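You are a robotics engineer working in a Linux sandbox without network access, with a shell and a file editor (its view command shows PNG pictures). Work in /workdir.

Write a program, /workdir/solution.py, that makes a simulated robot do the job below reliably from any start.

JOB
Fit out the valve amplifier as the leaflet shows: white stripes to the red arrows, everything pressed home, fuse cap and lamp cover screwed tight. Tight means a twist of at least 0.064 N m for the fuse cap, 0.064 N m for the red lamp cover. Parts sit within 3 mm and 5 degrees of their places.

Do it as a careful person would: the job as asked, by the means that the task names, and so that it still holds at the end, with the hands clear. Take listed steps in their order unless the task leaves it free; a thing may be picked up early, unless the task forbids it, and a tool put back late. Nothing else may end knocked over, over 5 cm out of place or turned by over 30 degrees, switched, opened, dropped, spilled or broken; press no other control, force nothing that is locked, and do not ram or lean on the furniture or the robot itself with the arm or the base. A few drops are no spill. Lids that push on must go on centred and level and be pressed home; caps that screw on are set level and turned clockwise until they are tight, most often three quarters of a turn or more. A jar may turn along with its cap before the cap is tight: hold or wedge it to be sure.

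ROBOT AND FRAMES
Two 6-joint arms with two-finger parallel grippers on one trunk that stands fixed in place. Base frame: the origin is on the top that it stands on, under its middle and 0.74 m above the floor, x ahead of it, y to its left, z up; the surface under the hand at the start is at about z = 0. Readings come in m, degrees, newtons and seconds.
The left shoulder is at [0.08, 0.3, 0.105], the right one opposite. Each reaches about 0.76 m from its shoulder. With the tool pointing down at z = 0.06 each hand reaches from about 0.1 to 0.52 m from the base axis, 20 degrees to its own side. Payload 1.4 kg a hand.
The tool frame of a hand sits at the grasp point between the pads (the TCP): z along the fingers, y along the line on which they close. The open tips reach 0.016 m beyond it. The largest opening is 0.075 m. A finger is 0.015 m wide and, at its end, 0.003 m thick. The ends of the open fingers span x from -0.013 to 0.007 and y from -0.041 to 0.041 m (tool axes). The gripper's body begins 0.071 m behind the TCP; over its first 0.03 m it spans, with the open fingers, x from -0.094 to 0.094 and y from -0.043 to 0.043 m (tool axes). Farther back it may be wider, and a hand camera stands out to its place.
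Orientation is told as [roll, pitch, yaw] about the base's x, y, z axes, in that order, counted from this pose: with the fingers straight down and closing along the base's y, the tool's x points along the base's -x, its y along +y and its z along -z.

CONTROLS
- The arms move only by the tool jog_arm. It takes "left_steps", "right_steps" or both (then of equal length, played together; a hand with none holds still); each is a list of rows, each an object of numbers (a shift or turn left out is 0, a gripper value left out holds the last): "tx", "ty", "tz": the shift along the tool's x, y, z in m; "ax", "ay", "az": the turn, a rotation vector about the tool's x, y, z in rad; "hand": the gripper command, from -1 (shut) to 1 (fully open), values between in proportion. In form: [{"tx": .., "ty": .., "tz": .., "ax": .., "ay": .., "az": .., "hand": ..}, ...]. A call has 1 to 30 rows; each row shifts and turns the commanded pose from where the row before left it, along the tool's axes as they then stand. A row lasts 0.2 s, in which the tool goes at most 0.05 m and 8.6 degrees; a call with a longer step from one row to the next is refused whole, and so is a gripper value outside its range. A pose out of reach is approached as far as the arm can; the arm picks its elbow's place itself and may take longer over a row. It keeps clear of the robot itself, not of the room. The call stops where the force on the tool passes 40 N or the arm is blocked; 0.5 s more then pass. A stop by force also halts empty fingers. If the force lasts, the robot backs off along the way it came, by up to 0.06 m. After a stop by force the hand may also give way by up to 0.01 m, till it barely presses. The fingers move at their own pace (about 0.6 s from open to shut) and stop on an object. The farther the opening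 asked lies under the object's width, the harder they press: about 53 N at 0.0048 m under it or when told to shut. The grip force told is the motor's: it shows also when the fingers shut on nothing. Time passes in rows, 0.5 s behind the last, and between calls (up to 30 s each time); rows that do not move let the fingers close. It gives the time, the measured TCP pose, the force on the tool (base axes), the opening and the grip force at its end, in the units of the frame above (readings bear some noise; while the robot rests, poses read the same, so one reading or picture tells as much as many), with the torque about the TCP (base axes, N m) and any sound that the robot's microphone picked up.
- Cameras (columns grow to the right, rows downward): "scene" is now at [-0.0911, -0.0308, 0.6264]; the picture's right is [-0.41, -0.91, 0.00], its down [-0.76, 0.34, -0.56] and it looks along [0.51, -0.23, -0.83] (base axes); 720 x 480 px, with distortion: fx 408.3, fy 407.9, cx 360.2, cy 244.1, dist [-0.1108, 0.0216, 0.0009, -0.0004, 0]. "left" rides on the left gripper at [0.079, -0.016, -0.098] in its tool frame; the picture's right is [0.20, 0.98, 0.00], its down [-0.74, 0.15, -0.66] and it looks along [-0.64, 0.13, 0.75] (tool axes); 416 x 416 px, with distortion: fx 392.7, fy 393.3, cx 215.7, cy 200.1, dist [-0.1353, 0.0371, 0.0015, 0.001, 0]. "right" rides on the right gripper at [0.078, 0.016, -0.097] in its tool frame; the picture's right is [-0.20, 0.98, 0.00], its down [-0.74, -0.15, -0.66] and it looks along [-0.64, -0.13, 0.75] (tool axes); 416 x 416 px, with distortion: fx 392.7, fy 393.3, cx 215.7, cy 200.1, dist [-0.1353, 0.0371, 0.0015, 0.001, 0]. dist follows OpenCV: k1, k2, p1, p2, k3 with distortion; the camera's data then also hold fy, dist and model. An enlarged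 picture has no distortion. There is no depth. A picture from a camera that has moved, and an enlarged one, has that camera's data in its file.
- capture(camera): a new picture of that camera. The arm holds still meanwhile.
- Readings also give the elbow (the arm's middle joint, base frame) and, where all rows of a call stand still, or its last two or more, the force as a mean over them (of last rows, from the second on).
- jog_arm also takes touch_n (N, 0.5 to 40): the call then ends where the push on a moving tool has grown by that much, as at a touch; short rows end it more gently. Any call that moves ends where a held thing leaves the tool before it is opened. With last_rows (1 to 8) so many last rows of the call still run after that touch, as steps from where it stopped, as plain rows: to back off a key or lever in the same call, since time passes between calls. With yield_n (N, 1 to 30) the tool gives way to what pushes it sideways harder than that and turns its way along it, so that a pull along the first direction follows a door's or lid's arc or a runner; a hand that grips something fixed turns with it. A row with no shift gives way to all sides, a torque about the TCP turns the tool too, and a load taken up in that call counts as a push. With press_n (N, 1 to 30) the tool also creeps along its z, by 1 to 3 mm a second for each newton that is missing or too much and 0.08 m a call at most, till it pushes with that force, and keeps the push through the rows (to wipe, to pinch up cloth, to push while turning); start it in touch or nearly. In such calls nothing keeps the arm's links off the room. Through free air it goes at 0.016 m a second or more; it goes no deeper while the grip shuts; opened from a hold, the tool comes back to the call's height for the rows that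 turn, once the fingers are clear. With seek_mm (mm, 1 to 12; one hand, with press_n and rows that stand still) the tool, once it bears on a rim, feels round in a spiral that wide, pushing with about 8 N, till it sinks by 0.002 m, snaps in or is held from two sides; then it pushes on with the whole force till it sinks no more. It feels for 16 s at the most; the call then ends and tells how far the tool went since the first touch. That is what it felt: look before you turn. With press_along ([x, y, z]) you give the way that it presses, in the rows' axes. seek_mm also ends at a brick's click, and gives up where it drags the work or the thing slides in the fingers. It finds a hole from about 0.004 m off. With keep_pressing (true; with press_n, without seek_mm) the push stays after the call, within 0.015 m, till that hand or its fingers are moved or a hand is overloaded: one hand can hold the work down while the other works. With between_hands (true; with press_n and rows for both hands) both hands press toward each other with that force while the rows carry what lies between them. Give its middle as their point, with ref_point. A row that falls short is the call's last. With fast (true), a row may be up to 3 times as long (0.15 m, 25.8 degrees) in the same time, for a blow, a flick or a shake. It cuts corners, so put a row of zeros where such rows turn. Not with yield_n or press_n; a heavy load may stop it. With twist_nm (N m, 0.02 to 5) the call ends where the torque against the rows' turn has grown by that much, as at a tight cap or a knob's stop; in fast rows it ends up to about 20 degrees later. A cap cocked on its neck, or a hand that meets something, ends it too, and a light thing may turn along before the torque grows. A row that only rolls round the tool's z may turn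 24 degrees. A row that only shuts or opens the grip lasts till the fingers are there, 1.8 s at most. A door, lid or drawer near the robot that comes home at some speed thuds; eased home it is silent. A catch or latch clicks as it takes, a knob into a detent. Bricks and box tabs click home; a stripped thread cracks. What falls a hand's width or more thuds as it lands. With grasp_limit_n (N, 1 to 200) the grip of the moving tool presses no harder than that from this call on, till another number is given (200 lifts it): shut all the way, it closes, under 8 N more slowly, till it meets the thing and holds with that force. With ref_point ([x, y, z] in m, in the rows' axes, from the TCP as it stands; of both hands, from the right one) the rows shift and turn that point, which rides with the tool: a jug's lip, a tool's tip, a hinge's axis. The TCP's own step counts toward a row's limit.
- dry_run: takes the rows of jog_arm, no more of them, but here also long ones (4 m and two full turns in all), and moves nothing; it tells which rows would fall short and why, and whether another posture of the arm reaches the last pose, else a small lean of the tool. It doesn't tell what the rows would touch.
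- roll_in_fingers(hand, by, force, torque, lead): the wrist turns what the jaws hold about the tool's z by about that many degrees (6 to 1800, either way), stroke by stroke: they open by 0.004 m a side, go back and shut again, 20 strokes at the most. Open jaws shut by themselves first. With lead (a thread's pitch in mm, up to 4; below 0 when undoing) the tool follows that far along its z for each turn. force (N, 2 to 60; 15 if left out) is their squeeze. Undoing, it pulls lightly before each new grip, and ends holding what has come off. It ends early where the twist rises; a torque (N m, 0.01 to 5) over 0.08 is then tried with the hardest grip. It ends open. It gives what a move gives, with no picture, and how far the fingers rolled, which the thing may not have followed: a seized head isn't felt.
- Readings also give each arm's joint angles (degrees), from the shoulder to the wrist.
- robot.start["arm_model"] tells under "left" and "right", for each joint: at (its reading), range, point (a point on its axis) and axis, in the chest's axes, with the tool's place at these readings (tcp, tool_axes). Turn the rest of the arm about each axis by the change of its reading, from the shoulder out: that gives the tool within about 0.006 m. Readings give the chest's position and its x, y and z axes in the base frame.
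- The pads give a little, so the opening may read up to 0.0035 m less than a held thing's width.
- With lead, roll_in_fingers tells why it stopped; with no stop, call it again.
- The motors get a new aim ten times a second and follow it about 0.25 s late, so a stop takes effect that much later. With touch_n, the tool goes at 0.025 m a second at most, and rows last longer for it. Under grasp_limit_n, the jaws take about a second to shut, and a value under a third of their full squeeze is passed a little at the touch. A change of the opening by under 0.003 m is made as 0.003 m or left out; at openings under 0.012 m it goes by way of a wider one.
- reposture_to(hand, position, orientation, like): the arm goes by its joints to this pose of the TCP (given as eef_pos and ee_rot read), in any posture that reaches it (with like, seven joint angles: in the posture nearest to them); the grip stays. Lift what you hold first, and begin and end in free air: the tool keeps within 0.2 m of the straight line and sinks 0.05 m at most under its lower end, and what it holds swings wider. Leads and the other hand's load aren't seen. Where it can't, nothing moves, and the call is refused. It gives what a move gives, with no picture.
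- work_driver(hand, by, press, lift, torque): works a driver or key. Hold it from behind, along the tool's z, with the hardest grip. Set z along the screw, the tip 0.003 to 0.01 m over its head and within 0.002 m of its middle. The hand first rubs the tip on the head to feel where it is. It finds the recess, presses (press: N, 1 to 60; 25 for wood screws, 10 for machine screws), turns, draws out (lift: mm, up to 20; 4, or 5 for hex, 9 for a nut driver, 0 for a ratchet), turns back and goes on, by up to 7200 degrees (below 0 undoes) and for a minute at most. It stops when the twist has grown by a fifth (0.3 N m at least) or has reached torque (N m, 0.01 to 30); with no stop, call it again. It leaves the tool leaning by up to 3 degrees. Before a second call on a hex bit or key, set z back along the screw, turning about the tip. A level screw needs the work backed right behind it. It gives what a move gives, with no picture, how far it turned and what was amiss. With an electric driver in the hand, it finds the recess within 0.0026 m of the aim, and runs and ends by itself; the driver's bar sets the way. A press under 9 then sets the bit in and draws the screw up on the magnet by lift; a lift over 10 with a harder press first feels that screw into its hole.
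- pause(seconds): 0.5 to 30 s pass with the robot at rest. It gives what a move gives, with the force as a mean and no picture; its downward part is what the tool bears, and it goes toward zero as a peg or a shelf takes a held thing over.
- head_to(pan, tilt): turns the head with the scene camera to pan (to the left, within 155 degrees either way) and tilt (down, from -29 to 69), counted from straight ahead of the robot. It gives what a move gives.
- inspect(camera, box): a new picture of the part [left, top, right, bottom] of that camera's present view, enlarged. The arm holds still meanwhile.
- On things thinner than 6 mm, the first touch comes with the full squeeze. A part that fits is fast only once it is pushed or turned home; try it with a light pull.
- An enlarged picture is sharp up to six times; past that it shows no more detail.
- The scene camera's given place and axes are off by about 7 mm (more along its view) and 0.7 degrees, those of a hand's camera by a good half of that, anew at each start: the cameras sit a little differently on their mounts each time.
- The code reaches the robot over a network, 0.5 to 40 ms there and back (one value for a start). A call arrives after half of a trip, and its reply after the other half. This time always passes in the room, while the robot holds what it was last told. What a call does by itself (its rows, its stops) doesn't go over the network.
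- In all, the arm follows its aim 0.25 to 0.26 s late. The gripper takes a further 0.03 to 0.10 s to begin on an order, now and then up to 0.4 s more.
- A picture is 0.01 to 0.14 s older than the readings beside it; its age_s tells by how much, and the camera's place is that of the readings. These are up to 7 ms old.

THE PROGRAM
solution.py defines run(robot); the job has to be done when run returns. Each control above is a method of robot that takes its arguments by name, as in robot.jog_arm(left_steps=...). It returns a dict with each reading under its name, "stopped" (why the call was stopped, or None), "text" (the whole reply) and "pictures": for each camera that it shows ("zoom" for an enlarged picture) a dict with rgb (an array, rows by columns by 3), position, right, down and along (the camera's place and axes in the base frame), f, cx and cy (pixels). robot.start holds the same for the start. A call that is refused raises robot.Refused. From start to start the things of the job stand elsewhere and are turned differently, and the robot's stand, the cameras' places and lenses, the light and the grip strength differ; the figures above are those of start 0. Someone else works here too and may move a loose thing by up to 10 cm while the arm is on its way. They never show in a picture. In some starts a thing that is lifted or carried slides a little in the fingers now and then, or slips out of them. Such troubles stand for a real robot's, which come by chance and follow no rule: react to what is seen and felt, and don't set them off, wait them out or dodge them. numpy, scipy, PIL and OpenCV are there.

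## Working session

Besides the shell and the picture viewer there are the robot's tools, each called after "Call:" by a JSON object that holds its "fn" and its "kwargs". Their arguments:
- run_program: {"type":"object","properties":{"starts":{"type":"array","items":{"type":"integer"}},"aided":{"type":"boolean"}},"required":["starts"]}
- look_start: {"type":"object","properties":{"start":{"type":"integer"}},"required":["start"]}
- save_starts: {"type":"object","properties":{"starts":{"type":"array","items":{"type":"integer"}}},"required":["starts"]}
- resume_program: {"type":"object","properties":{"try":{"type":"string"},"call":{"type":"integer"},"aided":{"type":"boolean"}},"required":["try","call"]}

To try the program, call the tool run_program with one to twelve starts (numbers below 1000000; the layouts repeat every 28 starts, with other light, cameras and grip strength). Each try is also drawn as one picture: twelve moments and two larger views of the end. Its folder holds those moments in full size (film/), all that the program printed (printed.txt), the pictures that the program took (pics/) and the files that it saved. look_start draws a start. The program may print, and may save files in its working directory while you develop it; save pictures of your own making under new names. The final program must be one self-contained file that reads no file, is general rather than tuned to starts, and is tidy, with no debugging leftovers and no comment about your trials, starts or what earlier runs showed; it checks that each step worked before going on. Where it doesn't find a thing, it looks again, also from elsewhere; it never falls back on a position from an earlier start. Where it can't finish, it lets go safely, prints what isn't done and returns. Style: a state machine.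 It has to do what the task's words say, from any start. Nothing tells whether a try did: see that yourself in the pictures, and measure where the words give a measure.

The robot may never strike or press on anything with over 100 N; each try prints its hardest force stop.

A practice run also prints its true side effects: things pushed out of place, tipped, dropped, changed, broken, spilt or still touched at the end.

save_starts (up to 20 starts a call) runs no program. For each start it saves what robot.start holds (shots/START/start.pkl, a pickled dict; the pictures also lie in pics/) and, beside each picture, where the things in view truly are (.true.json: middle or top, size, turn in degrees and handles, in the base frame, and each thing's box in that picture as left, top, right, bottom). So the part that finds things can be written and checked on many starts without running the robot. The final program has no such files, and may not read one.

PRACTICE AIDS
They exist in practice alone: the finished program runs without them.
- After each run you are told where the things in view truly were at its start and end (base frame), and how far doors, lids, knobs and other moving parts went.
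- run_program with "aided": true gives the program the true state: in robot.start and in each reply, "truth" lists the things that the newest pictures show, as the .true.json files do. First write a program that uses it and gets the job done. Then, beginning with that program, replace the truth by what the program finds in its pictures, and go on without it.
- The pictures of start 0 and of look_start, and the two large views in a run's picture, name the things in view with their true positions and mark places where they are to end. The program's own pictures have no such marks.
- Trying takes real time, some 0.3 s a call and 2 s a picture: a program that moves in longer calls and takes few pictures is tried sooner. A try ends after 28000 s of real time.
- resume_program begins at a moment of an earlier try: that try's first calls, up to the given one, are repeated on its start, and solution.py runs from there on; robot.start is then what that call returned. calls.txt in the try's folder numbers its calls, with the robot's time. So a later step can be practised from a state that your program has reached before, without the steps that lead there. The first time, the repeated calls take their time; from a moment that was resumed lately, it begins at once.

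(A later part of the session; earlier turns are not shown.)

```bash
cd /workdir; cat src/80_eyes.py
```

```text
# ----------------------------------------------------------------------------
# Moving the arms about, and looking
# ----------------------------------------------------------------------------

class Arms:
    """Moves one arm at a time among all that is known, with the other one parked."""

    def __init__(self, rig, bench):
        self.rig, self.bench = rig, bench
        self.side, self.held, self.grip = "right", None, None
        self.unexplored = [box(bench.chassis, (-0.2, -0.6, -0.1), (0.5, 0.6, 0.11))]

    def router(self, side, opening):
        on_tool, other = hand_spheres(side, opening), other_side(side)
        if self.held and side == self.side:
            spheres = self.held.spheres()
            on_tool = np.vstack([on_tool, np.column_stack([apply(self.grip, spheres[:, :3]), spheres[:, 3]])])
        return Router(side, self.bench.obstacles([self.held]) + self.unexplored + idle_arm(other, self.rig.joints(other)), on_tool)

    def move(self, side, goal, opening=None, tries=3):
        router = self.router(side, min(self.rig.width(side), opening or FULL_OPENING))
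        try:
            self.rig.jog(side, router.rows(router.route(self.rig.joints(side), goal)), opening, fast=True)
        except Astray:
            if tries == 1:
                raise
            self.move(side, goal, opening, tries - 1)

    def park(self, side):
        if sweep(self.rig.joints(side), PARK) > 1:
            self.move(side, PARK)

    def park_both(self):
        for side in (self.side, other_side(self.side)):
            self.park(side)

    def can_reach(self, goal):
        try:
            self.router(self.side, self.rig.width(self.side)).route(self.rig.joints(self.side), goal)
        except Trouble:
            return False
        return True

    def travel(self, side, goal, opening=None):
        self.park(other_side(side))
        self.side = side
        self.move(side, goal, opening)

    def follow(self):
        """Brings the held part's pose up to date; returns the tool's."""
        tool = self.rig.tool(self.side)
        self.held.frame = tool @ self.grip
        return tool

    def views(self, side, point, distances):
        """Postures in which the hand's camera looks at a point from clear air, and its poses there."""
        swing, slope, roll, distance = (grid.ravel() for grid in np.meshgrid(
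            heading(circle(18)), np.array([5, 20, 35, 48]) * DEG, heading(circle(18)), distances))
        turns = axis_turn(2, swing) @ axis_turn(1, slope) @ axis_turn(2, roll) @ TOOL_DOWN
        cameras = pose(turns, point + distance[:, None] * (0.12 * turns[..., 1] - turns[..., 2]))
        joints = joints_for(side, cameras @ inverse(self.rig.calibration.mount(side)))
        good = np.flatnonzero(joint_margin(joints) > 6 * DEG)
        router = self.router(side, self.rig.width(side)) if self.held else empty_hand(side, FULL_OPENING, self.bench.obstacles() + self.unexplored)
        good = good[router.gaps(joints[good]) > 0.025]
        return joints[good], cameras[good]


class Eyes:
    """Keeps the bench and the calibration up to date from pictures."""

    def __init__(self, rig, bench, arms):
        self.rig, self.bench, self.arms = rig, bench, arms
        self.gains = {camera: np.ones(3) for camera in rig.lenses}
        self.unseen = np.zeros((0, 3))

    def screens(self, camera, without=(), fixtures=None):
        rig, solids = self.rig, list(self.bench.fixtures() if fixtures is None else fixtures)
        solids += [solid for part in self.bench.parts if part.sure and part not in without for solid in part.solids()]
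        solids += [solid for side in SIDES if side != camera for solid in arm_solids(side, rig.joints(side))]
        fingers = [corners for side in SIDES for corners in finger_corners(rig.tool(side), rig.width(side))]
        return Screens([solid.corners() for solid in solids] + fingers)

    def sight(self, picture, without=(), fixtures=None):
        screens = self.screens(picture.camera, without, fixtures)
        gains = white_balance(picture, self.bench.chassis, screens)
        if gains is not None:
            self.gains[picture.camera] = gains
        return Sight(picture, self.gains[picture.camera], screens)

    def register(self, picture, reach):
        """Takes in the marks of the chassis that a picture shows; returns how many."""
        return self.rig.calibration.take_in(picture, self.screens(picture.camera), reach)

    # Calibrating

    def calibrate(self):
        rig, bench = self.rig, self.bench
        rig.turn_head(bench.chassis[:3, 3])
        corners = apply(bench.chassis, [(x, y, DECK_Z) for x in (-0.09, 0.09) for y in (-0.17, 0.17)])
        if not self.register(rig.look_closely("scene", corners), 0.025):
            raise Trouble("the chassis does not show clearly")
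        for side in SIDES:
            bench.move_chassis(rig.calibration.chassis)
            self.calibrate_arm(side)
        rig.calibration.fix_chassis()
        bench.move_chassis(rig.calibration.chassis)

    def calibrate_arm(self, side):
        """Looks at the chassis in postures that differ as much as they can."""
        rig, used, pictures, good = self.rig, [], [], 0
        for y in (0.1, -0.1, 0.05, -0.05, 0.0, 0.1, -0.1, 0.05, -0.05):
            joints, cameras = self.arms.views(side, apply(self.bench.chassis, (0, y + 0.03 * SIDES[side], DECK_Z)), (0.22, 0.28, 0.36))
            if len(joints) and good < 5:
                novelty = np.min([np.minimum(abs(joints - before)[:, 3:], 50 * DEG).sum(1) for before in used], 0) if used else 0
                best = np.argmin(8 * cameras[:, 2, 3] + 4 * cameras[:, 2, 2] + sweep(joints, rig.joints(side)) / 10 - novelty / (30 * DEG))
                used.append(joints[best])
                self.arms.travel(side, joints[best], FULL_OPENING)
                pictures.append(rig.look(side))
                good += self.register(pictures[-1], 0.025) > 0
        self.arms.park(side)
        rig.calibration.take_in_fingertips(pictures + [rig.look(side)], rig.width(side))
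        if good < 2:
            raise Trouble(f"the {side} hand's camera does not find the chassis")

    # Finding parts

    def survey(self):
        """Goes over the whole mat with the head's camera."""
        rig, bench, wide, tiles = self.rig, self.bench, [], []
        for y in np.arange(-0.39, 0.6, 0.225):
            wide.append(rig.turn_head(apply(bench.chassis, (0, y, 0))))
            for x in (-0.23, 0, 0.24):
                tile = rig.look_closely("scene", apply(bench.chassis, [(x + u, y + v, 0.02) for u in (-0.12, 0.12) for v in (-0.113, 0.113)]), 0.05)
                if tile:
                    self.register(tile, 0.012)
                    tiles.append(tile)
        rig.calibration.head_moved()
        for picture in wide + tiles:
            rig.calibration.locate(picture)
        sights = [self.sight(picture, fixtures=bench.fixtures()[:-4]) for picture in wide + tiles]
        bench.rack = fit_outline(sights, bench.rack, board_outline(RACK_HALF, RACK_TOP), "wood")
        bench.tray = fit_outline(sights, bench.tray, board_outline(TRAY_HALF, TRAY_TOP), "wood")
        bench.leaflet = fit_outline(sights, bench.leaflet, leaflet_outline, "pale")
        sights, screens = sights[len(wide):], self.screens("scene")
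        for sight in sights:
            sight.screens = screens
        self.find_rack(max(sights, key=lambda sight: len(rack_holes(sight, bench.rack)[0])), 0.02)
        self.arms.unexplored, self.unseen = [], bench.ground_cells()
        self.take_stock(sights)

    def take_stock(self, sights):
        """Adds the missing parts that show to the bench, in the place of doubtful ones, and strikes off the ground that was seen."""
        bench = self.bench
        bench.parts = [part for part in bench.parts if part.sure or not any(sight.sees(part.middle) for sight in sights)]
        fuse = find_fuse(sights, bench) if bench.missing(FUSE) else None
        bench.parts += [fuse] if fuse else []
        kinds = KINDS
        while kinds:
            found = [part for part in find_parts(sights, bench, [kind for kind in kinds if bench.missing(kind) > 0])
                     if not any(overlap(part, other) or overlap(other, part) for other in bench.parts)]
            bench.parts += found
            kinds = [kind for kind in KINDS if any(part.kind is kind and part.sure for part in found)]
        ranked = sorted(bench.parts, key=lambda part: -part.quality - part.fitted)
        bench.parts = [part for kind in KINDS for part in [part for part in ranked if part.kind is kind][:kind.count]]
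        for sight in sights:
            pixels = sight.picture.project(self.unseen)
            bare = (sight.share(pixels, COLOURS.index("ground")) > 0.6) | (sight.picture.camera != "scene")
            self.unseen = self.unseen[~(bare & sight.picture.holds(pixels, 25) & sight.sees(self.unseen))]

    def review(self, picture, chosen=None):
        """Measures the loose parts that a hand's picture shows whole, gives up those that are gone, and takes in new ones."""
        sight = self.sight(picture)
        for part in self.bench.loose():
            sight.screens = self.screens(picture.camera, [part])
            whole = sight.sees(part.corners() + 0.002 * UP).mean() > 0.8 and picture.scale_at(part.middle) < 0.0009
            if part is chosen or whole and not part.examined and not part.in_rack:
                met = refit(sight, self.bench, part)
                part.quality = max(met, part.quality)
                if met < DOUBTFUL * part.kind.least:
                    self.give_up(part)
        if chosen in self.bench.parts:
            self.bench.parts = [part for part in self.bench.parts if part is chosen or part.handled or not overlap(chosen, part)]
        sight.screens = self.screens(picture.camera)
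        self.take_stock([sight])

    def give_up(self, part):
        """Strikes a part off the bench and marks the ground round it to be searched."""
        self.bench.parts.remove(part)
        cells = self.bench.ground_cells()
        far = np.linalg.norm(self.unseen - part.middle, axis=1) >= 0.13
        self.unseen = np.vstack([self.unseen[far], cells[np.linalg.norm(cells - part.middle, axis=1) < 0.13]])

    def search(self):
        """Looks with a hand's camera at the likeliest ground not yet seen; returns whether there was any."""
        rig, bench = self.rig, self.bench
        sure = [solid for part in bench.parts if part.sure for solid in part.solids()]
        while len(self.unseen):
            weights = bench.chance_of_parts(self.unseen) * (gaps(sure, self.unseen[:, None], 0.006, floor=False) > 0)
            for part in bench.parts:
                weights += (not part.sure) * 5 * (np.linalg.norm(self.unseen - part.middle, axis=1) < 0.025)
            apart = np.linalg.norm(self.unseen[:, None] - self.unseen, axis=-1)
            centre = np.argmax((apart < 0.07) @ weights)
            if weights[apart[centre] < 0.07].sum() < 2:
                break
            target, near, choices = self.unseen[centre], apart[centre] < 0.16, []
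            screens = Screens([solid.corners() for solid in bench.fixtures() + sure])
            for side in SIDES:
                joints, cameras = self.arms.views(side, target, (0.24, 0.32))
                effort = sweep(joints, rig.joints(side)) / 60 + 0.1 * (side != self.arms.side)
                for index in np.argsort(effort + cameras[:, 2, 2])[:120:2]:
                    pixels = rig.lenses[side].project(self.unseen[near], cameras[index])
                    shows = rig.lenses[side].holds(pixels, 30) & (pixels[:, 1] < 280) & ~screens.hide(cameras[index, :3, 3], self.unseen[near])
                    choices.append((weights[near] @ shows * np.exp(-effort[index]), side, joints[index]))
            gain, side, joints = max(choices, key=lambda choice: choice[0], default=(0, None, None))
            if gain > 1:
                self.arms.travel(side, joints, FULL_OPENING)
                picture = rig.look(side)
                self.register(picture, 0.008)
                self.review(picture)
                self.unseen = self.unseen[np.linalg.norm(self.unseen - target, axis=1) > 0.02]
                return True
            self.unseen = self.unseen[apart[centre] > 0.04]
        return False

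    # Looking at the rack

    def find_rack(self, sight, doubt):
        """Measures the rack, which may be off by so much; returns whether enough of its holes show."""
        holes, pixels = rack_holes(sight, self.bench.rack)
        rack = self.rig.calibration.take_in_rack(sight.picture, self.bench.rack, holes, pixels, doubt) if len(holes) > 1 else None
        if rack is not None:
            self.bench.move_rack(rack)
        return rack is not None

    def look_at_rack(self, posture):
        """Measures the rack from above, past the held part, with the arm near to the posture in which it is to work there."""
        rig, arms, side = self.rig, self.arms, self.arms.side
        holes = apply(self.bench.rack, np.insert(RACK_HOLES, 2, RACK_TOP + 0.002, axis=1))
        joints, cameras = arms.views(side, holes.mean(0), (0.24, 0.3))
        mount = rig.calibration.mount(side)
        points = apply(mount @ inverse(cameras), (holes[:, None] + 0.014 * circle(4)).reshape(-1, 3))
        hand = Screens(finger_corners(pose(), rig.width(side)) + [Part(arms.held.kind, arms.grip).corners()])
        lens, screens = rig.lenses[side], Screens([solid.corners() for solid in self.bench.obstacles([arms.held])])
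        shows = lens.holds(lens.project(points, mount), 4) & ~hand.hide(mount[:3, 3], points)
        shows = shows.reshape(len(joints), -1, 4).all(-1)
        costs = abs(joints - posture) @ (3, 1, 1, 1, 2, 1) / (30 * DEG)
        near = np.argsort(costs - shows.sum(1))[:30]
        counts = [np.sum(shows[index] & ~screens.hide(cameras[index, :3, 3], holes)) for index in near]
        for index in near[np.argsort(costs[near] - 5 * np.sqrt(counts))][:9:4]:
            if arms.can_reach(joints[index]):
                arms.travel(side, joints[index])
                arms.follow()
                if self.find_rack(self.sight(self.look_with_hand()), 0.008):
                    return

    # Looking at one part

    def look_with_hand(self):
        picture = self.rig.look(self.arms.side)
        self.register(picture, 0.008)
        return picture

    def view(self, part):
        """Brings a hand's camera to a clear view of a part's side, and of its end if that tells which way round it is."""
        rig, choices = self.rig, []
        screens, slant = Screens([solid.corners() for solid in self.bench.obstacles([part])]), 0.6 if part.kind is SHIELD else 0.0
        for side, distances in itertools.product(SIDES, ((0.2, 0.26), (0.33, 0.4))):
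            joints, cameras = self.arms.views(side, part.middle, distances)
            facing = unit(cameras[:, :3, 3] - part.middle) @ part.frame[:3, 2]
            costs = sweep(joints, rig.joints(side)) / 15 + (side != self.arms.side) + 4 * np.maximum(abs(abs(facing) - slant), 0.3 - slant / 3)
            for index in np.argsort(costs)[:40]:
                hidden = screens.hide(cameras[index, :3, 3], part.corners() + 0.002 * UP).mean()
                choices.append((costs[index] + 10 * hidden + 15 * distances[0], side, joints[index]))
        if choices:
            _, side, joints = sorted(choices, key=lambda choice: choice[0])[min(7 * part.setbacks, len(choices) - 1)]
            self.arms.travel(side, joints, FULL_OPENING)

    def examine(self, part):
        self.view(part)
        self.review(self.look_with_hand(), part)
        if part not in self.bench.parts:
            raise Trouble(f"no {part.kind.name} shows where it was expected")
        part.examined = True

    def check(self, part):
        """Measures a part once more from just short of the hold on it."""
        bench, picture = self.bench, self.look_with_hand()
        sight = self.sight(picture, [part])
        if part.in_rack:
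            self.find_rack(sight, 0.005)
        met = refit(sight, bench, part, 0.002)
        if met < DOUBTFUL * part.kind.least:
            part.examined = False
            raise Trouble(f"the {part.kind.name} does not show from above the hold")
        foot, axis = bench.rested(part)
        if met > part.kind.least:
            part.frame = self.rig.calibration.take_in_level(picture, part.middle, foot[2] + axis[2] * part.kind.length / 2) @ part.frame

    def look_in_hand(self, target=None, level=None):
        """Measures how the part sits between the fingers, with its foot on the level if that is known.

        Returns the sight, which also takes in the target.
        """
        arms, rig, part = self.arms, self.rig, self.arms.held
        arms.follow()
        picture = self.look_with_hand()
        tool = arms.follow()
        if part.kind.length < 0.05:
            picture = rig.look_closely(arms.side, np.vstack([part.corners()] + ([] if target is None else [target])), 0.008) or picture
        sight = self.sight(picture, [part])
        if fit_held(sight, part, tool) < 0.5 * part.kind.least:
            raise Mistaken(f"what the fingers hold does not look like the {part.kind.name}")
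        if level is not None:
            ray = part.frame[:3, 3] - sight.eye
            part.frame = shifted(part.frame, ray * np.clip((level - part.frame[2, 3]) / ray[2], -0.015, 0.015))
        if part.kind.stripe:
            find_stripe(sight, part)
        arms.grip = inverse(tool) @ part.frame
        sight.screens = self.screens(arms.side, fixtures=[])
        return sight

    def find_holder(self, sight, kind, place):
        """Where the foot of a holder on the deck shows."""
        frame, met = fit_edges(sight, kind, pose(place=place), place, 0.0018 * np.eye(6)[:2])
        return frame[:3, 3] if met > DOUBTFUL * kind.least else place

    def find_seated(self, part):
        """A part in its seat as the hand's camera shows it from close by, or None where no such part shows."""
        rig, picture = self.rig, self.look_with_hand()
        if part.kind.length < 0.05:
            picture = rig.look_closely(self.arms.side, part.corners(), 0.015) or picture
        sight = self.sight(picture, [part])
        moves, starts = np.diag([0.001, 0.001, 0.0015, 1.5 * DEG, 1.5 * DEG, 0]), np.vstack([2 * circle(4), -1.5 * UP, 2.5 * UP])
        frame, met = fit_near(sight, part.kind, part.frame, part.frame[:3, 3], moves, starts @ np.eye(3, 6))
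        seen = Part(part.kind, frame)
        if part.kind.stripe:
            find_stripe(sight, seen)
        return seen if met > 0.85 * part.kind.least else None
```

```bash
cd /workdir; cat src/85_hands.py
```

```text
# ----------------------------------------------------------------------------
# Taking parts, putting them down and fitting them
# ----------------------------------------------------------------------------

SCREWING_SQUEEZE, TIGHT_TWIST, THREAD_ANGLE = 40.0, 0.17, 3.1 * 360 * DEG
LIGHT_PUSH, PUSHES_IN_HAND, PUSHES_ON_TOP = 2.0, (9, 18, 23), (18, 25, 30, 34)
TRIES_ASIDE = (0.0, 0.0, 0.6, -0.6, 0.0)


class Hands:
    """The work of the hand that holds a part."""

    def __init__(self, rig, bench, arms, eyes):
        self.rig, self.bench, self.arms, self.eyes = rig, bench, arms, eyes
        self.opening, self.width = FULL_OPENING, 0.0

    def settle_at(self, tool, speed=0.06, tolerance=0.0015):
        """Glides to a pose and makes up for what the arm stays short of it."""
        rig, side = self.rig, self.arms.side
        lead = rig.lead_toward(side, tool)
        rig.glide(side, tool, speed, lead)
        if np.linalg.norm(rig.tool(side)[:3, 3] - tool[:3, 3]) > tolerance:
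            rig.glide(side, tool, speed, np.clip(lead + joints_for(side, tool) - rig.joints(side), -3 * JOINT_LAG, 3 * JOINT_LAG))

    def come_to(self, pick):
        """Brings the open hand from just short of a hold into it."""
        rig, side = self.rig, pick.side
        self.opening = pick.opening
        if abs(rig.aim[side] - pick.opening) > 0.002:
            rig.set_fingers(side, pick.opening)
        rig.glide(side, shifted(pick.tool, 0.7 * pick.way))
        self.settle_at(pick.tool)

    def take(self, part, pick):
        rig, arms, side = self.rig, self.arms, pick.side
        self.come_to(pick)
        rig.set_fingers(side, 0.0)
        grip, height = pinched(part.kind, inverse(rig.tool(side)) @ part.frame)
        self.width = rig.width(side)
        if not 2 * part.kind.radius_at(height + np.array([-0.006, 0.006])).min() - 0.0037 < self.width < pick.opening - 0.003:
            raise Trouble(f"the fingers did not close on the {part.kind.name}")
        arms.held, arms.grip, part.handled = part, grip, True

    def holds(self):
        return self.arms.held is not None and self.rig.width(self.arms.side) > 0.6 * self.width

    def make_sure_of_hold(self):
        if not self.holds():
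            raise Trouble(f"the {self.arms.held.kind.name} has slipped out of the fingers")

    def foot(self):
        return apply(self.rig.tool(self.arms.side), self.arms.grip[:3, 3])

    def push(self, force):
        return self.rig.push(self.arms.side, self.arms.grip[:3, 3], force)

    def lift(self, straight):
        """Draws the part straight up by so much, or else takes the best way into the clear; it is let go if it is stuck."""
        rig, side, part, start = self.rig, self.arms.side, self.arms.held, self.foot()[2]
        tool = rig.tool(side)
        way = straight * UP if straight else way_off(rig.calibration, self.arms.router(side, self.width), tool, HOVER)[0]
        rig.glide(side, shifted(tool, way), 0.06)
        if self.foot()[2] < start + straight - 0.012 and self.push(-PUSHES_IN_HAND[-1]) < start + 0.006:
            self.let_go()
            raise Trouble(f"the {part.kind.name} is stuck")
        self.arms.follow()
        self.make_sure_of_hold()
        part.seat = None

    def let_go(self):
        rig, arms, part = self.rig, self.arms, self.arms.held
        rig.ease(arms.side)
        rig.set_fingers(arms.side, self.opening)
        arms.held = None
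        self.back_off(part)

    def back_off(self, part):
        rig, side = self.rig, self.arms.side
        tool = rig.tool(side)
        way, _ = way_from(rig.calibration, self.bench, part, side, self.opening, tool)
        rig.glide(side, shifted(tool, way))

    def put_back(self, pick):
        """Returns what the hand holds to where it was taken."""
        if np.linalg.norm(self.rig.tool(pick.side)[:3, 3] - pick.tool[:3, 3]) > 0.05:
            self.arms.travel(pick.side, joints_for(pick.side, shifted(pick.tool, pick.way)))
        self.settle_at(pick.tool, 0.04, 0.004)
        self.arms.follow()
        self.let_go()

    def lookouts(self, place, frame):
        """Tool poses from which to aim at a place: right over it, or first drawn back if the part would hide it."""
        arms, calibration = self.arms, self.rig.calibration
        over = shifted(frame, place.lift * UP) @ inverse(arms.grip)
        if isinstance(place, (Hole, Seat)) and over[2, 0] > 0.45:
            tools = shifted(over, np.array([[0.0], [0.02]]) * UP - (0.026 + arms.held.kind.radius) * unit(over[:3, 0] * (1, 1, 0)))
            yield from tools[room_for(calibration, arms.router(arms.side, self.width), tools) > 0.005][:1]
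        yield over

    def aim(self, place, frame, level=None):
        """Looks at the held part and its place; returns the pose in which it is to end there."""
        bench, part, foot = self.bench, self.arms.held, frame[:3, 3]
        self.make_sure_of_hold()
        if isinstance(place, Rest):
            sight = self.eyes.look_in_hand(level=level)
            if isinstance(place, Hole):
                self.eyes.find_rack(sight, 0.002 if level is None else 0.004)
                self.arms.follow()
                foot = bench.hole_near(foot)
        else:
            post = np.array([*foot[:2], DECK_Z])
            sight = self.eyes.look_in_hand(post + 0.01 * np.vstack([circle(4), 2.5 * UP]), level)
            if place.holder:
                foot = foot + self.eyes.find_holder(sight, place.holder, post) - post
        keyed = isinstance(place, Seat) and part.kind.stripe
        return along_axis(frame[:3, 2], foot, (frame if keyed else part.frame)[:3, 0])

    def line_up(self, place, frame):
        """Moves the part until it shows right over its place; returns the pose in which it is to end."""
        rig, arms = self.rig, self.arms
        for _ in range(3):
            frame = self.aim(place, frame)
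            column = shifted(frame @ inverse(arms.grip), np.linspace(place.lift, 0, 4)[:, None] * UP)
            step = step_between(rig.tool(arms.side), column[0])
            room = room_for(rig.calibration, empty_hand(arms.side, self.width, self.bench.obstacles([arms.held])), column)
            if room.min() < -0.0015 or np.linalg.norm(step[3:]) > 30 * DEG:
                raise Trouble(f"the {arms.held.kind.name} sits too differently in the fingers")
            if np.linalg.norm(step[:3]) < 0.005 and np.linalg.norm(step[3:]) < 5 * DEG:
                break
            rig.glide(arms.side, column[0], lead=rig.lead_toward(arms.side, column[0]))
        return frame

    def tool_at(self, frame, height):
        """The tool's pose with the part over its own, and its foot so high."""
        return shifted(frame, (height - frame[2, 3]) * UP) @ inverse(self.arms.grip)

    def lower_in(self, place, frame):
        """Lowers the part past each ledge from a hover just over it, stirring it where it is held up; returns whether it is down.

        What goes over something is always stirred on the last ledge, as that is too low to be told by the height alone.
        """
        rig, arms = self.rig, self.arms
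        for ledge, floor in zip(place.ledges, [*np.add(place.ledges[1:], 0.004), frame[2, 3]]):
            descent = Descent(rig, arms.side, arms.grip[:3, 3], self.tool_at(frame, ledge + 0.004))
            descent.hover_at(descent.target, place.play / 2)
            height, past = descent.feel_down(ledge, floor), max(ledge - 0.005, floor + 0.002)
            for anyway in (ledge == place.ledges[-1] < place.rim, False):
                if (anyway or height > past) and not rig.latches():
                    height = self.stir(frame, height, 0.001 + 3 * place.play)
            if height > past or rig.latches():
                return rig.latches() != 0
        return True

    def stir(self, frame, height, radius):
        """Draws the foot to and fro through its place in ever new directions, under a light push; returns how high it then is."""
        side, foot, middle = self.arms.side, self.arms.grip[:3, 3], self.tool_at(frame, height)
        ways = np.repeat(circle(16)[7 * np.arange(9) % 16], 3, axis=0) * np.resize([0.4, 1, 1], 27)[:, None]
        self.rig.jog(side, [bent(side, joints_for(side, shifted(middle, radius * way)), foot, LIGHT_PUSH * (0.5 * way - 1.5 * UP))
                            for way in [*ways, 0 * UP]])
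        return self.push(4 * LIGHT_PUSH)

    def slanted(self, place, frame, way, tilt, along, height):
        """The tool's pose with the part leaning by a share of the slant, and its foot so far along a way and so high."""
        turn = Rotation.from_rotvec(tilt * np.copysign(place.slant, place.slide) * np.cross(UP, way)).as_matrix()
        return pose(turn @ frame[:3, :3], np.append(frame[:2, 3], height) + along * way) @ inverse(self.arms.grip)

    def slides(self, place, frame):
        """The ways along which the arm has room to slide the part in; best are those in the arm's own plane."""
        arms, reach = self.arms, abs(place.slide)
        across = link_frames(arms.side, joints_for(arms.side, self.tool_at(frame, place.rim)))[0][:3, 1]
        router = empty_hand(arms.side, self.width, self.bench.obstacles([arms.held]))
        for line in (np.cross(UP, across), across) if reach else ():
            ways = [way for way in (line, -line) if room_for(self.rig.calibration, router, np.array(
                [self.slanted(place, frame, way, 1, along, place.rim + up) for along, up in ((-reach, 0.015), (reach / 2, -0.003))])).min() > 0.002]
            if ways:
                return ways
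        return []

    def slide_in(self, place, frame, way):
        """Draws the leaning part over the rim until its edge catches in the hole, and rights it; returns whether it is in."""
        rig, side, foot, reach = self.rig, self.arms.side, self.arms.grip[:3, 3], abs(place.slide)

        def posture(tilt, along, height, force=0 * UP):
            return bent(side, joints_for(side, self.slanted(place, frame, way, tilt, along * reach, height)), foot, force)

        top = place.rim + 0.003 + 1.5 * reach * np.sin(place.slant)
        rig.jog(side, [posture(0, 0, top + 0.003), posture(0.5, -0.5, top + 0.005)])
        descent = Descent(rig, side, foot, self.slanted(place, frame, way, 1, -reach, top))
        descent.hover_at(descent.target, reach / 3)
        rig.jog(side, descent.lead + [posture(1, -1, (top + place.rim) / 2), posture(1, -1, place.rim - 0.001),
                                      posture(1, -1, place.rim - 0.001, -LIGHT_PUSH / 2 * UP)])
        touch = min(self.foot()[2], place.rim + 0.002) - 0.001
        drawing = [posture(1, 1.4 * share - 1, touch, LIGHT_PUSH * (share * way - UP)) for share in (0.25, 0.5, 0.75, 1)]
        righting = [posture(tilt, 0.4, touch - 0.002 * (1 - tilt), LIGHT_PUSH * (way - UP)) for tilt in (0.8, 0.6, 0.4, 0.2, 0, 0)]
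        rig.jog(side, descent.lead * (1, 0, 0, 0, 1, 1) + (drawing + righting))
        height = self.push(2 * LIGHT_PUSH)
        if height > max(touch - 0.0028, place.rim - 0.005):
            return False
        rig.glide(side, shifted(rig.tool(side), min(frame[2, 3] - height - 0.001, -0.002) * UP), 0.025)
        return self.foot()[2] < max(touch - 0.0055, frame[2, 3] + 0.003)

    def feed_in(self, place, frame):
        """Gets the part into its place in light touches, with a new look after each miss; returns its pose there."""
        self.rig.heard = ""
        for attempt, aside in enumerate(TRIES_ASIDE):
            ways = self.slides(place, frame)
            if ways:
                way = ways[attempt % len(ways)]
                is_down = self.slide_in(place, shifted(frame, aside * place.slide * np.cross(UP, ways[0])), way)
            else:
                is_down = self.lower_in(place, frame)
            if is_down and (isinstance(place, Hole) or np.linalg.norm((self.foot() - frame[:3, 3])[:2]) < 0.007):
                return frame
            sunk = place.rim - self.foot()[2]
            if sunk > 0.004:
                self.lift(sunk + 0.012)
            frame = self.aim(place, frame, None if sunk > 0.004 else place.rim)
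        raise Trouble(f"the {self.arms.held.kind.name} does not go in")

    def put_down(self, rest, frame):
        arms, part = self.arms, self.arms.held
        if isinstance(rest, Hole):
            frame = self.feed_in(rest, self.line_up(rest, frame))
        else:
            try:
                frame = self.line_up(rest, frame)
            except Mistaken:
                part.handled = part.oriented = False
            self.settle_at(shifted(frame, -0.0015 * UP) @ inverse(arms.grip), 0.04, 0.004)
        self.make_sure_of_hold()
        arms.follow()
        part.move_to(frame[:3, 3], frame[:3, 2])
        part.examined = part.handled and frame[2, 2] > 0.99
        self.let_go()

    def press_home(self, seat):
        """Pushes the part till it snaps in, as hard as fingers and wrist allow; or lightly to its level, if it does not snap."""
        rig, arms = self.rig, self.arms
        if seat.snaps:
            for force in np.unique(np.minimum(PUSHES_IN_HAND, rig.most_push(arms.side, arms.grip[:3, 3]))):
                if not rig.latches():
                    self.push(force)
            if rig.latches() < 0:
                raise Trouble(f"the {seat.kind.name} has loosened what is under it")
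        elif not any(self.foot()[2] < seat.level + 0.002 or self.push(force) < seat.level + 0.003 for force in (5, 10)):
            raise Trouble(f"the {seat.kind.name} does not go home")

    def insert(self, seat, frame):
        part = self.arms.held
        frame = self.line_up(seat, frame)
        if part.kind.stripe and not part.stripe_seen:
            raise Trouble(f"the stripe of the {part.kind.name} does not show")
        frame = self.feed_in(seat, frame)
        part.seat = seat
        self.press_home(seat)
        part.frame = frame
        self.let_go()
        part.frame = shifted(frame, -seat.drop * UP)

    def press_on_top(self, part, pick):
        """Pushes a part that is in its seat with the fingertips, ever harder, till it snaps."""
        rig, side, tips = self.rig, pick.side, TIP_Z * UP
        rig.heard, self.opening, above = "", pick.opening, shifted(pick.tool, 0.006 * UP)
        rig.glide(side, shifted(above, 0.007 * UP))
        descent = Descent(rig, side, tips, above)
        descent.hover_at(above, 0.001)
        descent.sink(0.009)
        is_there = rig.push(side, tips, 9) > part.point(part.kind.length)[2] - 0.007
        for force in PUSHES_ON_TOP:
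            if is_there and rig.latches() < 1:
                rig.push(side, tips, force)
        rig.ease(side)
        rig.glide(side, shifted(rig.tool(side), 0.008 * UP))
        self.back_off(part)
        if not is_there:
            raise Mistaken(f"no {part.kind.name} is under the fingertips")

    def twist_after(self, side, postures):
        """Turns what the fingers hold; returns the torque that this takes, which is endless where they skid round it."""
        try:
            self.rig.jog(side, postures, fast=True)
        except Trouble:
            if "left the tool" in str(self.rig.reply["stopped"]):
                return np.inf
            raise
        return self.rig.twist(side)

    def screw_tight(self, part, pick, arc):
        """Turns a cap clockwise in strokes along an arc of tool poses, till its thread is used up and it is tight twice running.

        The twist that counts as tight is the one asked for and the friction of the wrist on top.
        """
        rig, side = self.rig, pick.side
        ahead, back = joints_for(side, shifted(arc, -0.003 * UP)), joints_for(side, arc)
        self.come_to(pick)
        turned, twists = 0.0, []
        while turned < 2 * THREAD_ANGLE:
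            rig.set_fingers(side, 0.0, SCREWING_SQUEEZE)
            if rig.width(side) < 0.0135:
                raise Mistaken(f"no {part.kind.name} is between the fingers")
            for rows in np.array_split(np.arange(len(arc))[::-2][::-1], 1 + len(arc) // 12):
                twists.append(self.twist_after(side, ahead[rows]))
            turned += (len(arc) - 1) * ARC_STEP
            rig.set_fingers(side, pick.opening)
            rig.relax(side)
            if turned > THREAD_ANGLE and min(twists[-2:]) > TIGHT_TWIST:
                return self.back_off(part)
            rig.jog(side, np.concatenate([back[::-3], back[[0, 0]]]), fast=True)
        raise Trouble(f"the {part.kind.name} does not get tight")
```

```bash
cd /workdir; cat src/50_parts.py
```

```text
# ----------------------------------------------------------------------------
# The parts and the bench
# ----------------------------------------------------------------------------

@dataclass(eq=False)
class Kind:
    """A sort of part, round about its z, with the foot at z = 0. The tables are in mm.

    body:     (height, radius) along its outside
    look:     (height, radius, colour) along the surface that shows, each colour for the stretch up to there
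    mark:     colour and height of the patch by which it is spotted
    holds:    the heights at which it can be pinched
    stripe:   the heights between which its white stripe lies
    """

    name: str
    count: int
    body: list
    look: list
    mark: tuple
    holds: tuple
    stripe: tuple = None

    def __post_init__(self):
        self.heights, self.radii = np.array(self.body).T * MM
        self.length, self.radius = self.heights[-1], self.radii.max()
        self.least = 0.42 if self.stripe else 0.5 if self.length > 0.05 else 0.55

    def radius_at(self, height):
        return np.interp(height, self.heights, self.radii)


def valve(name, count, colour, base_top, glass, plates, holds):
    """A valve: pins, a striped base, and clear glass with grey plates and a silvered dome inside."""
    low, high, radius = plates
    top = glass[-1][0]
    look = [(2, 0, None), (2, 9.8, None), (14, 9.8, "grey" if colour == "black" else None), (14, 14, colour), (base_top, 14, colour),
            (base_top, 5, None), (low, 5, None), (low, radius, "grey"), (high, radius, "grey"), (high, 5, "grey"), (top - 9, 5, None),
            (top - 9, 10, None), (top - 4, 8, "grey"), (top - 2, 0, "grey"), (base_top, 14, None)]
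    look += [(height, width - 0.4, "glass") for height, width in glass]
    return Kind(name, count, [(0, 10), (13.9, 10), (14, 14.2), (base_top, 14.2)] + glass, look, (colour, 24), holds,
                (17, base_top - 2))


TALL = valve("tall valve", 2, "black", 33, [(37, 16), (90, 16), (97, 12), (100, 5)], (43, 81, 10.5), (52, 66, 80))
RECTIFIER = valve("rectifier valve", 1, "red", 36, [(78, 19), (96, 13), (106, 12.5), (112, 5)], (47, 92, 9.5), (26, 76, 103))
SHORT = valve("short valve", 3, "brown", 33, [(35, 13.6), (67, 13.6), (73, 10), (76, 4)], (43, 58, 9.5), (25, 46, 58))
CAPACITOR = Kind("blue capacitor", 2, [(0, 10), (13.9, 10), (14, 14.2), (27.9, 14.2), (28, 17), (80, 17), (82, 15)],
                 [(2, 0, None), (2, 9.8, None), (14, 9.8, None), (14, 14.2, "black"), (28, 14.2, "black"), (28, 16, "blue"),
                  (29, 17, "blue"), (80, 17, "blue"), (82, 15, "blue"), (82, 13.5, "blue"), (82, 0, "metal")], ("blue", 55),
                 (42, 56, 70), (16, 26))
SHIELD = Kind("valve shield", 3, [(0, 17.5), (68, 17.2), (70, 15.5)],
              [(68, 0, None), (68, 16.3, "grey"), (0, 16.5, "inside"), (0, 17.5, "steel"), (68, 17.2, "steel"), (70, 15.5, "steel"),
               (70, 7.5, "steel"), (70, 0, "inside")], ("pale", 35), (22, 40, 56))
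KNOB = Kind("cream knob", 4, [(0, 11.5), (2.9, 11.5), (3, 9.6), (17, 8.3)],
            [(9, 0, None), (9, 3, None), (0, 3, None), (0, 11.5, "cream"), (3, 11.5, "cream"), (3, 9.6, "cream"),
             (16, 8.4, "cream"), (17, 7.6, "cream"), (17, 0, "cream")], ("cream", 10), (9, 12))
COVER = Kind("red lamp cover", 1, [(0, 10), (10, 10), (14, 8.3), (19, 7.8), (23, 5.3), (25, 1)],
             [(20, 0, None), (20, 7, "dark"), (0, 7, "dark"), (0, 9.8, "red"), (10, 9.6, "red"), (14, 8.2, "red"),
              (19, 7.7, "red"), (22, 6.2, "red"), (24, 3.8, "red"), (25, 0, "red")], ("red", 12), (7, 16))
CAP = Kind("fuse cap", 1, [(0, 10), (18, 10)],
           [(15, 0, None), (15, 7, "black"), (0, 7, "black"), (0, 9.7, "black"), (16, 9.5, "black"), (18, 8, "black"), (18, 0, "black")],
           ("black", 9), (9, 13))
BULB = Kind("pilot bulb", 1, [(0, 4.3), (12, 4.3), (22, 4.6), (26, 2)],
            [(0, 0, None), (0, 4.3, "brass"), (12, 4.3, "brass"), (14, 4.6, "cream"), (22, 4.6, "cream"), (24.8, 3.2, "cream"),
             (26, 0, "cream")], ("cream", 20), (19,))
FUSE = Kind("white fuse", 1, [(0, 3), (32, 3)],
            [(0, 0, None), (0, 3.1, "grey"), (6, 3.1, "grey"), (6, 2.9, None), (26, 2.9, "pale"), (26, 3.1, None), (32, 3.1, "grey"),
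             (32, 0, "grey")], ("pale", 22), (27,))
KINDS = [CAPACITOR, SHORT, RECTIFIER, COVER, KNOB, SHIELD, BULB, TALL, CAP, FUSE]

FUSE_IN_STAND = Kind("fuse in its stand", 1, [(0, 9), (12, 9), (12.1, 3), (32, 3)],
                     [(0, 9, None), (12, 9, "dark"), (12, 4, "dark"), (12, 2.9, None), (26, 2.9, "pale"), (26, 3.1, None),
                      (32, 3.1, "grey"), (32, 0, "grey")], None, ())
FUSE_POST = Kind("fuse holder", 1, [(0, 9.5), (24, 6.6)],
                 [(0, 9.5, None), (17.5, 9.5, "black"), (17.5, 6.6, "black"), (23, 6.6, None), (24, 6.2, "steel"), (24, 3.5, "steel"),
                  (24, 0, "black")], None, ())
LAMP_POST = Kind("lamp holder", 1, [(0, 9.5), (12, 6.5)],
                 [(0, 9.5, None), (6, 9.5, "steel"), (6, 6.5, "steel"), (12, 6.5, "steel"), (12, 0, "steel")], None, ())
SOCKET = Kind("valve socket", 8, [(0, 15.8), (3.5, 15.8)], [], None, ())
SHAFT = Kind("knob shaft", 4, [(0, 5.5), (13, 3)], [], None, ())

STRIPE_ANGLES = np.arange(180) * 2 * DEG


def resting_frame(foot, axis):
    """A frame for a part that has just been found: the raised stripe of a lying valve is mostly to one side."""
    return along_axis(axis, foot, (-1, 0, 0) if abs(axis[2]) > 0.8 else np.cross(UP, axis))


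@dataclass(eq=False)
class Part:
    """A part; the x of its frame points to where its stripe is or most likely is.

    It is fitted if it is to stay in the seat that it is in.
    """

    kind: Kind
    frame: np.ndarray
    quality: float = 0.0
    seat: "Seat" = None
    fitted: bool = False
    oriented: bool = False
    examined: bool = False
    handled: bool = False
    safe: bool = False
    setbacks: int = 0
    shunned: list = field(default_factory=list)
    stripe_seen: bool = False
    no_stripe: np.ndarray = field(default_factory=lambda: np.zeros(len(STRIPE_ANGLES), bool))

    def point(self, height):
        return self.frame[:3, 3] + np.multiply.outer(height, self.frame[:3, 2])

    @property
    def middle(self):
        return self.point(self.kind.length / 2)

    @property
    def stands(self):
        return abs(self.frame[2, 2]) > 0.8

    def move_to(self, foot, axis):
        """Takes a new pose and keeps the spin, unless the part is turned end for end."""
        if axis @ self.frame[:3, 2] > 0:
            self.frame = along_axis(axis, foot, self.frame[:3, 0])
        else:
            self.frame, self.stripe_seen, self.no_stripe = resting_frame(foot, axis), False, np.zeros_like(self.no_stripe)

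    @property
    def sure(self):
        return self.handled or self.quality > self.kind.least

    @property
    def in_rack(self):
        return bool(self.kind.stripe) and self.stands and abs(self.frame[2, 3] - RACK_FOOT) < 0.006

    @property
    def in_stand(self):
        return self.kind is FUSE and self.stands and abs(self.frame[2, 3] - TRAY_TOP) < 0.003

    @property
    def depth(self):
        """How far it has to be drawn straight up to come free."""
        return self.seat.rim - self.seat.level + 0.011 if self.seat else 0.025 * (self.in_rack or self.in_stand)

    def dislike(self, side, joints):
        """A cost for postures near those in which something has gone wrong with this part."""
        return sum(2.5 * np.exp(-(sweep(joints, bad) / 3) ** 2) for arm, bad in self.shunned if arm == side)

    def corners(self):
        return np.concatenate([solid.corners() for solid in self.solids()])

    def solids(self):
        kind = self.kind
        if kind.stripe:
            return [cylinder(self.frame, 0.0142, 0.002, 0.04), cylinder(self.frame, kind.radius, 0.028, kind.length)]
        return [cylinder(self.frame, kind.radius, 0, kind.length)]

    def spheres(self):
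        """Spheres (x, y, z, radius) that fill the part, in its own frame."""
        kind, spheres = self.kind, []
        ball = min(kind.radius / 2, 0.006)
        for height in np.linspace(ball, kind.length - ball, 2 + int(kind.length / 0.022)):
            out = max(kind.radius_at(height) - ball, 0)
            spheres += [(out * x, out * y, height, ball) for x, y, _ in circle(6)]
        return np.array(spheres)


DECK_MIDDLE, DECK_HALF = (0.004, -0.002), (0.095, 0.19)
FUSE_HOLDER, LAMP_HOLDER = (-0.0637, -0.086), (-0.0637, -0.148)
RACK_HALF, RACK_TOP, RACK_FOOT = (0.124, 0.062), 0.022, 0.008
RACK_HOLES = [(x, y) for x in (-0.093, -0.031, 0.031, 0.093) for y in (-0.031, 0.031)]
TRAY_HALF, TRAY_TOP = (0.124, 0.07), 0.008
FUSE_STANDS, STAND_TOP = [(-0.092, 0.04), (-0.092, -0.006)], 0.02
LEAFLET_LEAN, LEAFLET_HEIGHT, LEAFLET_HALF = 30 * DEG, 0.305, 0.21
MAT = (-0.405, -0.5), (0.375, 0.55)


def on_mat(chassis, points, border=0.0):
    flat = apply(inverse(chassis), points)[..., :2]
    return np.all((flat > np.add(MAT[0], border)) & (flat < np.subtract(MAT[1], border)), -1)


def beside(frame, half, points):
    """How far points lie beside a board."""
    return np.linalg.norm(np.maximum(abs(apply(inverse(frame), points)[..., :2]) - half, 0), axis=-1)


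class Bench:
    """The chassis, what stands round it, and the parts that are known."""

    def __init__(self, chassis):
        self.chassis, self.parts = chassis, []
        self.rack, self.tray = chassis @ flat_pose(0.02, 0.288, 0), chassis @ flat_pose(0.02, -0.3, 0)
        self.leaflet = chassis @ flat_pose(0.18, -0.002, 0)

    def move_chassis(self, chassis):
        """Takes a better pose of the chassis, and with it of what is so far only known by it."""
        change, self.chassis = chassis @ inverse(self.chassis), chassis
        self.rack, self.tray, self.leaflet = change @ self.rack, change @ self.tray, change @ self.leaflet

    def fixtures(self):
        """What both hides things and stands in the way."""
        chassis = self.chassis
        sheet = self.leaflet @ pose(axis_turn(1, LEAFLET_LEAN))
        return trunk_solids() + [
            box(chassis @ flat_pose(*DECK_MIDDLE, 0), (-DECK_HALF[0], -DECK_HALF[1], -0.1), (*DECK_HALF, DECK_Z)),
            box(chassis, (0.042, -0.181, 0), (0.087, -0.093, 0.124)), box(chassis, (0.042, 0.131, 0), (0.091, 0.184, 0.105)),
            cylinder(chassis, 0.0095, 0, 0.075, FUSE_HOLDER), cylinder(chassis, 0.0066, 0, 0.081, FUSE_HOLDER),
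            cylinder(chassis, 0.0095, 0, 0.0625, LAMP_HOLDER), cylinder(chassis, 0.0066, 0, 0.069, LAMP_HOLDER),
            box(self.rack, (-RACK_HALF[0], -RACK_HALF[1], -0.1), (*RACK_HALF, RACK_TOP)),
            box(self.tray, (-TRAY_HALF[0], -TRAY_HALF[1], -0.1), (*TRAY_HALF, TRAY_TOP)),
            box(sheet, (0, -LEAFLET_HALF, 0), (0.004, LEAFLET_HALF, LEAFLET_HEIGHT)),
            cylinder(chassis, 0.095, -0.1, 0.03, (0.095, 0.505))]

    def obstacles(self, without=()):
        chassis = self.chassis
        room = [box(chassis, (-1, MAT[0][1] - 0.2, 0), (1, MAT[0][1] - 0.005, 1.5)), box(chassis, (MAT[1][0], -1, 0), (0.6, 1.5, 1.5)),
                box(self.leaflet, (0.06, -LEAFLET_HALF, 0), (0.2, LEAFLET_HALF, 0.1)),
                box(chassis, (0.1, 0.68, 0), (0.4, 1.2, 0.28)), cylinder(chassis, 0.06, 0, 0.075, (0.095, 0.505))]
        room += [cylinder(chassis, 0.003, 0, 0.069, shaft) for shaft in SHAFTS]
        room += [cylinder(self.tray, 0.009, 0, STAND_TOP, stand) for stand in FUSE_STANDS]
        return self.fixtures() + room + [solid for part in self.parts if part not in without for solid in part.solids()]

    def missing(self, kind):
        return kind.count - sum(part.kind is kind and part.sure for part in self.parts)

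    def loose(self, kind=None):
        return [part for part in self.parts if not part.fitted and kind in (None, part.kind)]

    def part_in(self, seat):
        return next((part for part in self.parts if part.seat is seat), None)

    def move_rack(self, rack):
        for part in self.parts:
            if part.in_rack:
                part.frame = rack @ inverse(self.rack) @ part.frame
        self.rack = rack

    def ground(self, sight, pixels):
        """Where the rays of these pixels meet the rack, the tray or the mat."""
        places = sight.picture.on_level(pixels, 0.001)
        for frame, half, top in ((self.tray, TRAY_HALF, TRAY_TOP), (self.rack, RACK_HALF, RACK_TOP)):
            above = sight.picture.on_level(pixels, top + 0.001)
            inside = [np.all(abs(apply(inverse(frame), points)[:, :2]) < np.add(half, 0.002), 1) for points in (above, places)]
            places = np.where(np.any(inside, 0)[:, None], above, places)
        return places

    def ground_cells(self):
        """Points just above all the open ground."""
        cells = apply(self.chassis, level_grid(*np.transpose(MAT), 0.008, 0.015).reshape(-1, 3))
        cells[:, 2] += np.minimum(self.level_at(cells), RACK_TOP)
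        return cells[(gaps(self.fixtures(), cells[:, None], 0.005, floor=False) > 0) & (self.chance_of_parts(cells) > 0)]

    def chance_of_parts(self, points):
        """How likely a part is to be at these places: within an arm's reach, and hardly behind the leaflet."""
        reach = np.min([np.linalg.norm(points - arm_root(side), axis=1) for side in SIDES], 0)
        x, y, _ = apply(inverse(self.leaflet), points).T
        chance = (reach < 0.72) * on_mat(self.chassis, points, 0.015) * np.interp(points[:, 0], (0.03, 0.12), (0.0, 1.0))
        return chance * np.where((x > 0) & (abs(y) < LEAFLET_HALF), 0.1, 1.0)

    def level_at(self, points):
        """The height of the mat, the tray, the rack or the deck at these places."""
        boards = ((self.tray, TRAY_HALF, TRAY_TOP), (self.rack, RACK_HALF, RACK_TOP), (self.chassis @ flat_pose(*DECK_MIDDLE, 0), DECK_HALF, DECK_Z))
        return np.max([top * (beside(frame, half, points) == 0) for frame, half, top in boards], 0)

    def hole_near(self, point):
        """The bottom of the rack's nearest hole."""
        holes = apply(self.rack, np.insert(RACK_HOLES, 2, RACK_FOOT, axis=1))
        return holes[np.argmin(np.linalg.norm(holes - point, axis=1))]

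    def stood(self, kind, place, upright=True):
        """The foot and axis of a part that stands at that place."""
        ground = self.level_at(place)
        ground = RACK_FOOT if kind.stripe and upright and ground == RACK_TOP else ground
        return np.array([*place[:2], ground if upright else ground + kind.length]), UP if upright else -UP

    def rested(self, part, way=1):
        """The foot and axis with which a part rests that is about as it is thought to be, or else the other way round."""
        axis = way * part.frame[:3, 2]
        if part.seat:
            return part.frame[:3, 3], UP
        return self.stood(part.kind, part.middle, axis[2] > 0) if part.stands else self.laid(part.kind, part.middle, heading(axis))

    def laid(self, kind, middles, headings):
        """Feet and axes of a part that has come to lie at these places, maybe with one end up on the tray."""
        level = np.stack([np.cos(headings), np.sin(headings), 0 * headings], -1)
        along = np.union1d(kind.heights, np.linspace(0, kind.length, 9)) - kind.length / 2
        radii = kind.radius_at(along + kind.length / 2)
        off = beside(self.tray, TRAY_HALF, middles[..., None, :] + along[:, None] * level[..., None, :])
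        on_tray = np.where(off < radii, TRAY_TOP + np.sqrt(np.maximum(radii ** 2 - off ** 2, 0)), 0)
        ground = self.level_at(middles)[..., None]
        least = np.maximum(radii + ground * (ground > TRAY_TOP), on_tray)
        rises = np.arange(-12, 12.1, 1.0) * DEG
        middle_z = (least[..., None, :] - rises[:, None] * along).max(-1)
        rise = rises[np.argmin(middle_z + 1e-4 * abs(rises), -1)]
        axes = unit(level + rise[..., None] * UP)
        return middles * (1, 1, 0) + middle_z.min(-1)[..., None] * UP - axes * kind.length / 2, axes


@dataclass(eq=False)
class Seat:
    """A place on the chassis, in the leaflet's step.

    A part's foot has to pass the ledges, of which the first is the rim, finds its way in from as far off as the play,
    and is let go at the level, from where it may still drop. The camera sees both best when the foot is
    as high as the view over the rim. Where there is a slide, the part is slid in aslant from so far off;
    it is below zero if the part has the hole.
    """

    step: int
    kind: Kind
    place: tuple
    ledges: tuple
    level: float
    play: float
    snaps: bool = False
    holder: Kind = None
    view: float = 0.012
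    drop: float = 0.0
    slide: float = 0.0
    slant: float = 12 * DEG
    done: bool = False
    redone: bool = False
    setbacks: int = 0

    @property
    def rim(self):
        return self.ledges[0]

    @property
    def lift(self):
        return self.rim - self.level + self.view

    def frame(self, chassis):
        return chassis @ flat_pose(*self.place, np.pi, self.level)


def leaflet_seats():
    sockets = [(2, TALL, BACK_SOCKETS[0]), (2, TALL, BACK_SOCKETS[1]), (2, RECTIFIER, BACK_SOCKETS[2])]
    sockets += [(3, CAPACITOR, place) for place in FRONT_SOCKETS[3:]] + [(4, SHORT, place) for place in FRONT_SOCKETS[:3]]
    seats = [Seat(step, kind, place, (SOCKET_Z,), 0.045, 0.0013, True, SOCKET) for step, kind, place in sockets]
    seats += [Seat(5, SHIELD, place, (0.045 + SHORT.length, 0.078, SOCKET_Z), 0.055, 0.0013, True) for place in FRONT_SOCKETS[:3]]
    seats += [Seat(6, FUSE, FUSE_HOLDER, (0.081,), 0.063, 0.0005, holder=FUSE_POST, view=0.018, drop=0.006, slide=0.0022),
              Seat(6, BULB, LAMP_HOLDER, (0.069,), 0.057, 0.0007, holder=LAMP_POST, view=0.022, slide=0.0022),
              Seat(7, CAP, FUSE_HOLDER, (0.09, 0.082), 0.078, 0.0007, holder=FUSE_POST, view=0.018),
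              Seat(7, COVER, LAMP_HOLDER, (0.083, 0.07), 0.066, 0.0007, holder=LAMP_POST, view=0.018)]
    return seats + [Seat(8, KNOB, place, (0.0685,), 0.059, 0.001, True, SHAFT, slide=-0.0022) for place in SHAFTS]
```

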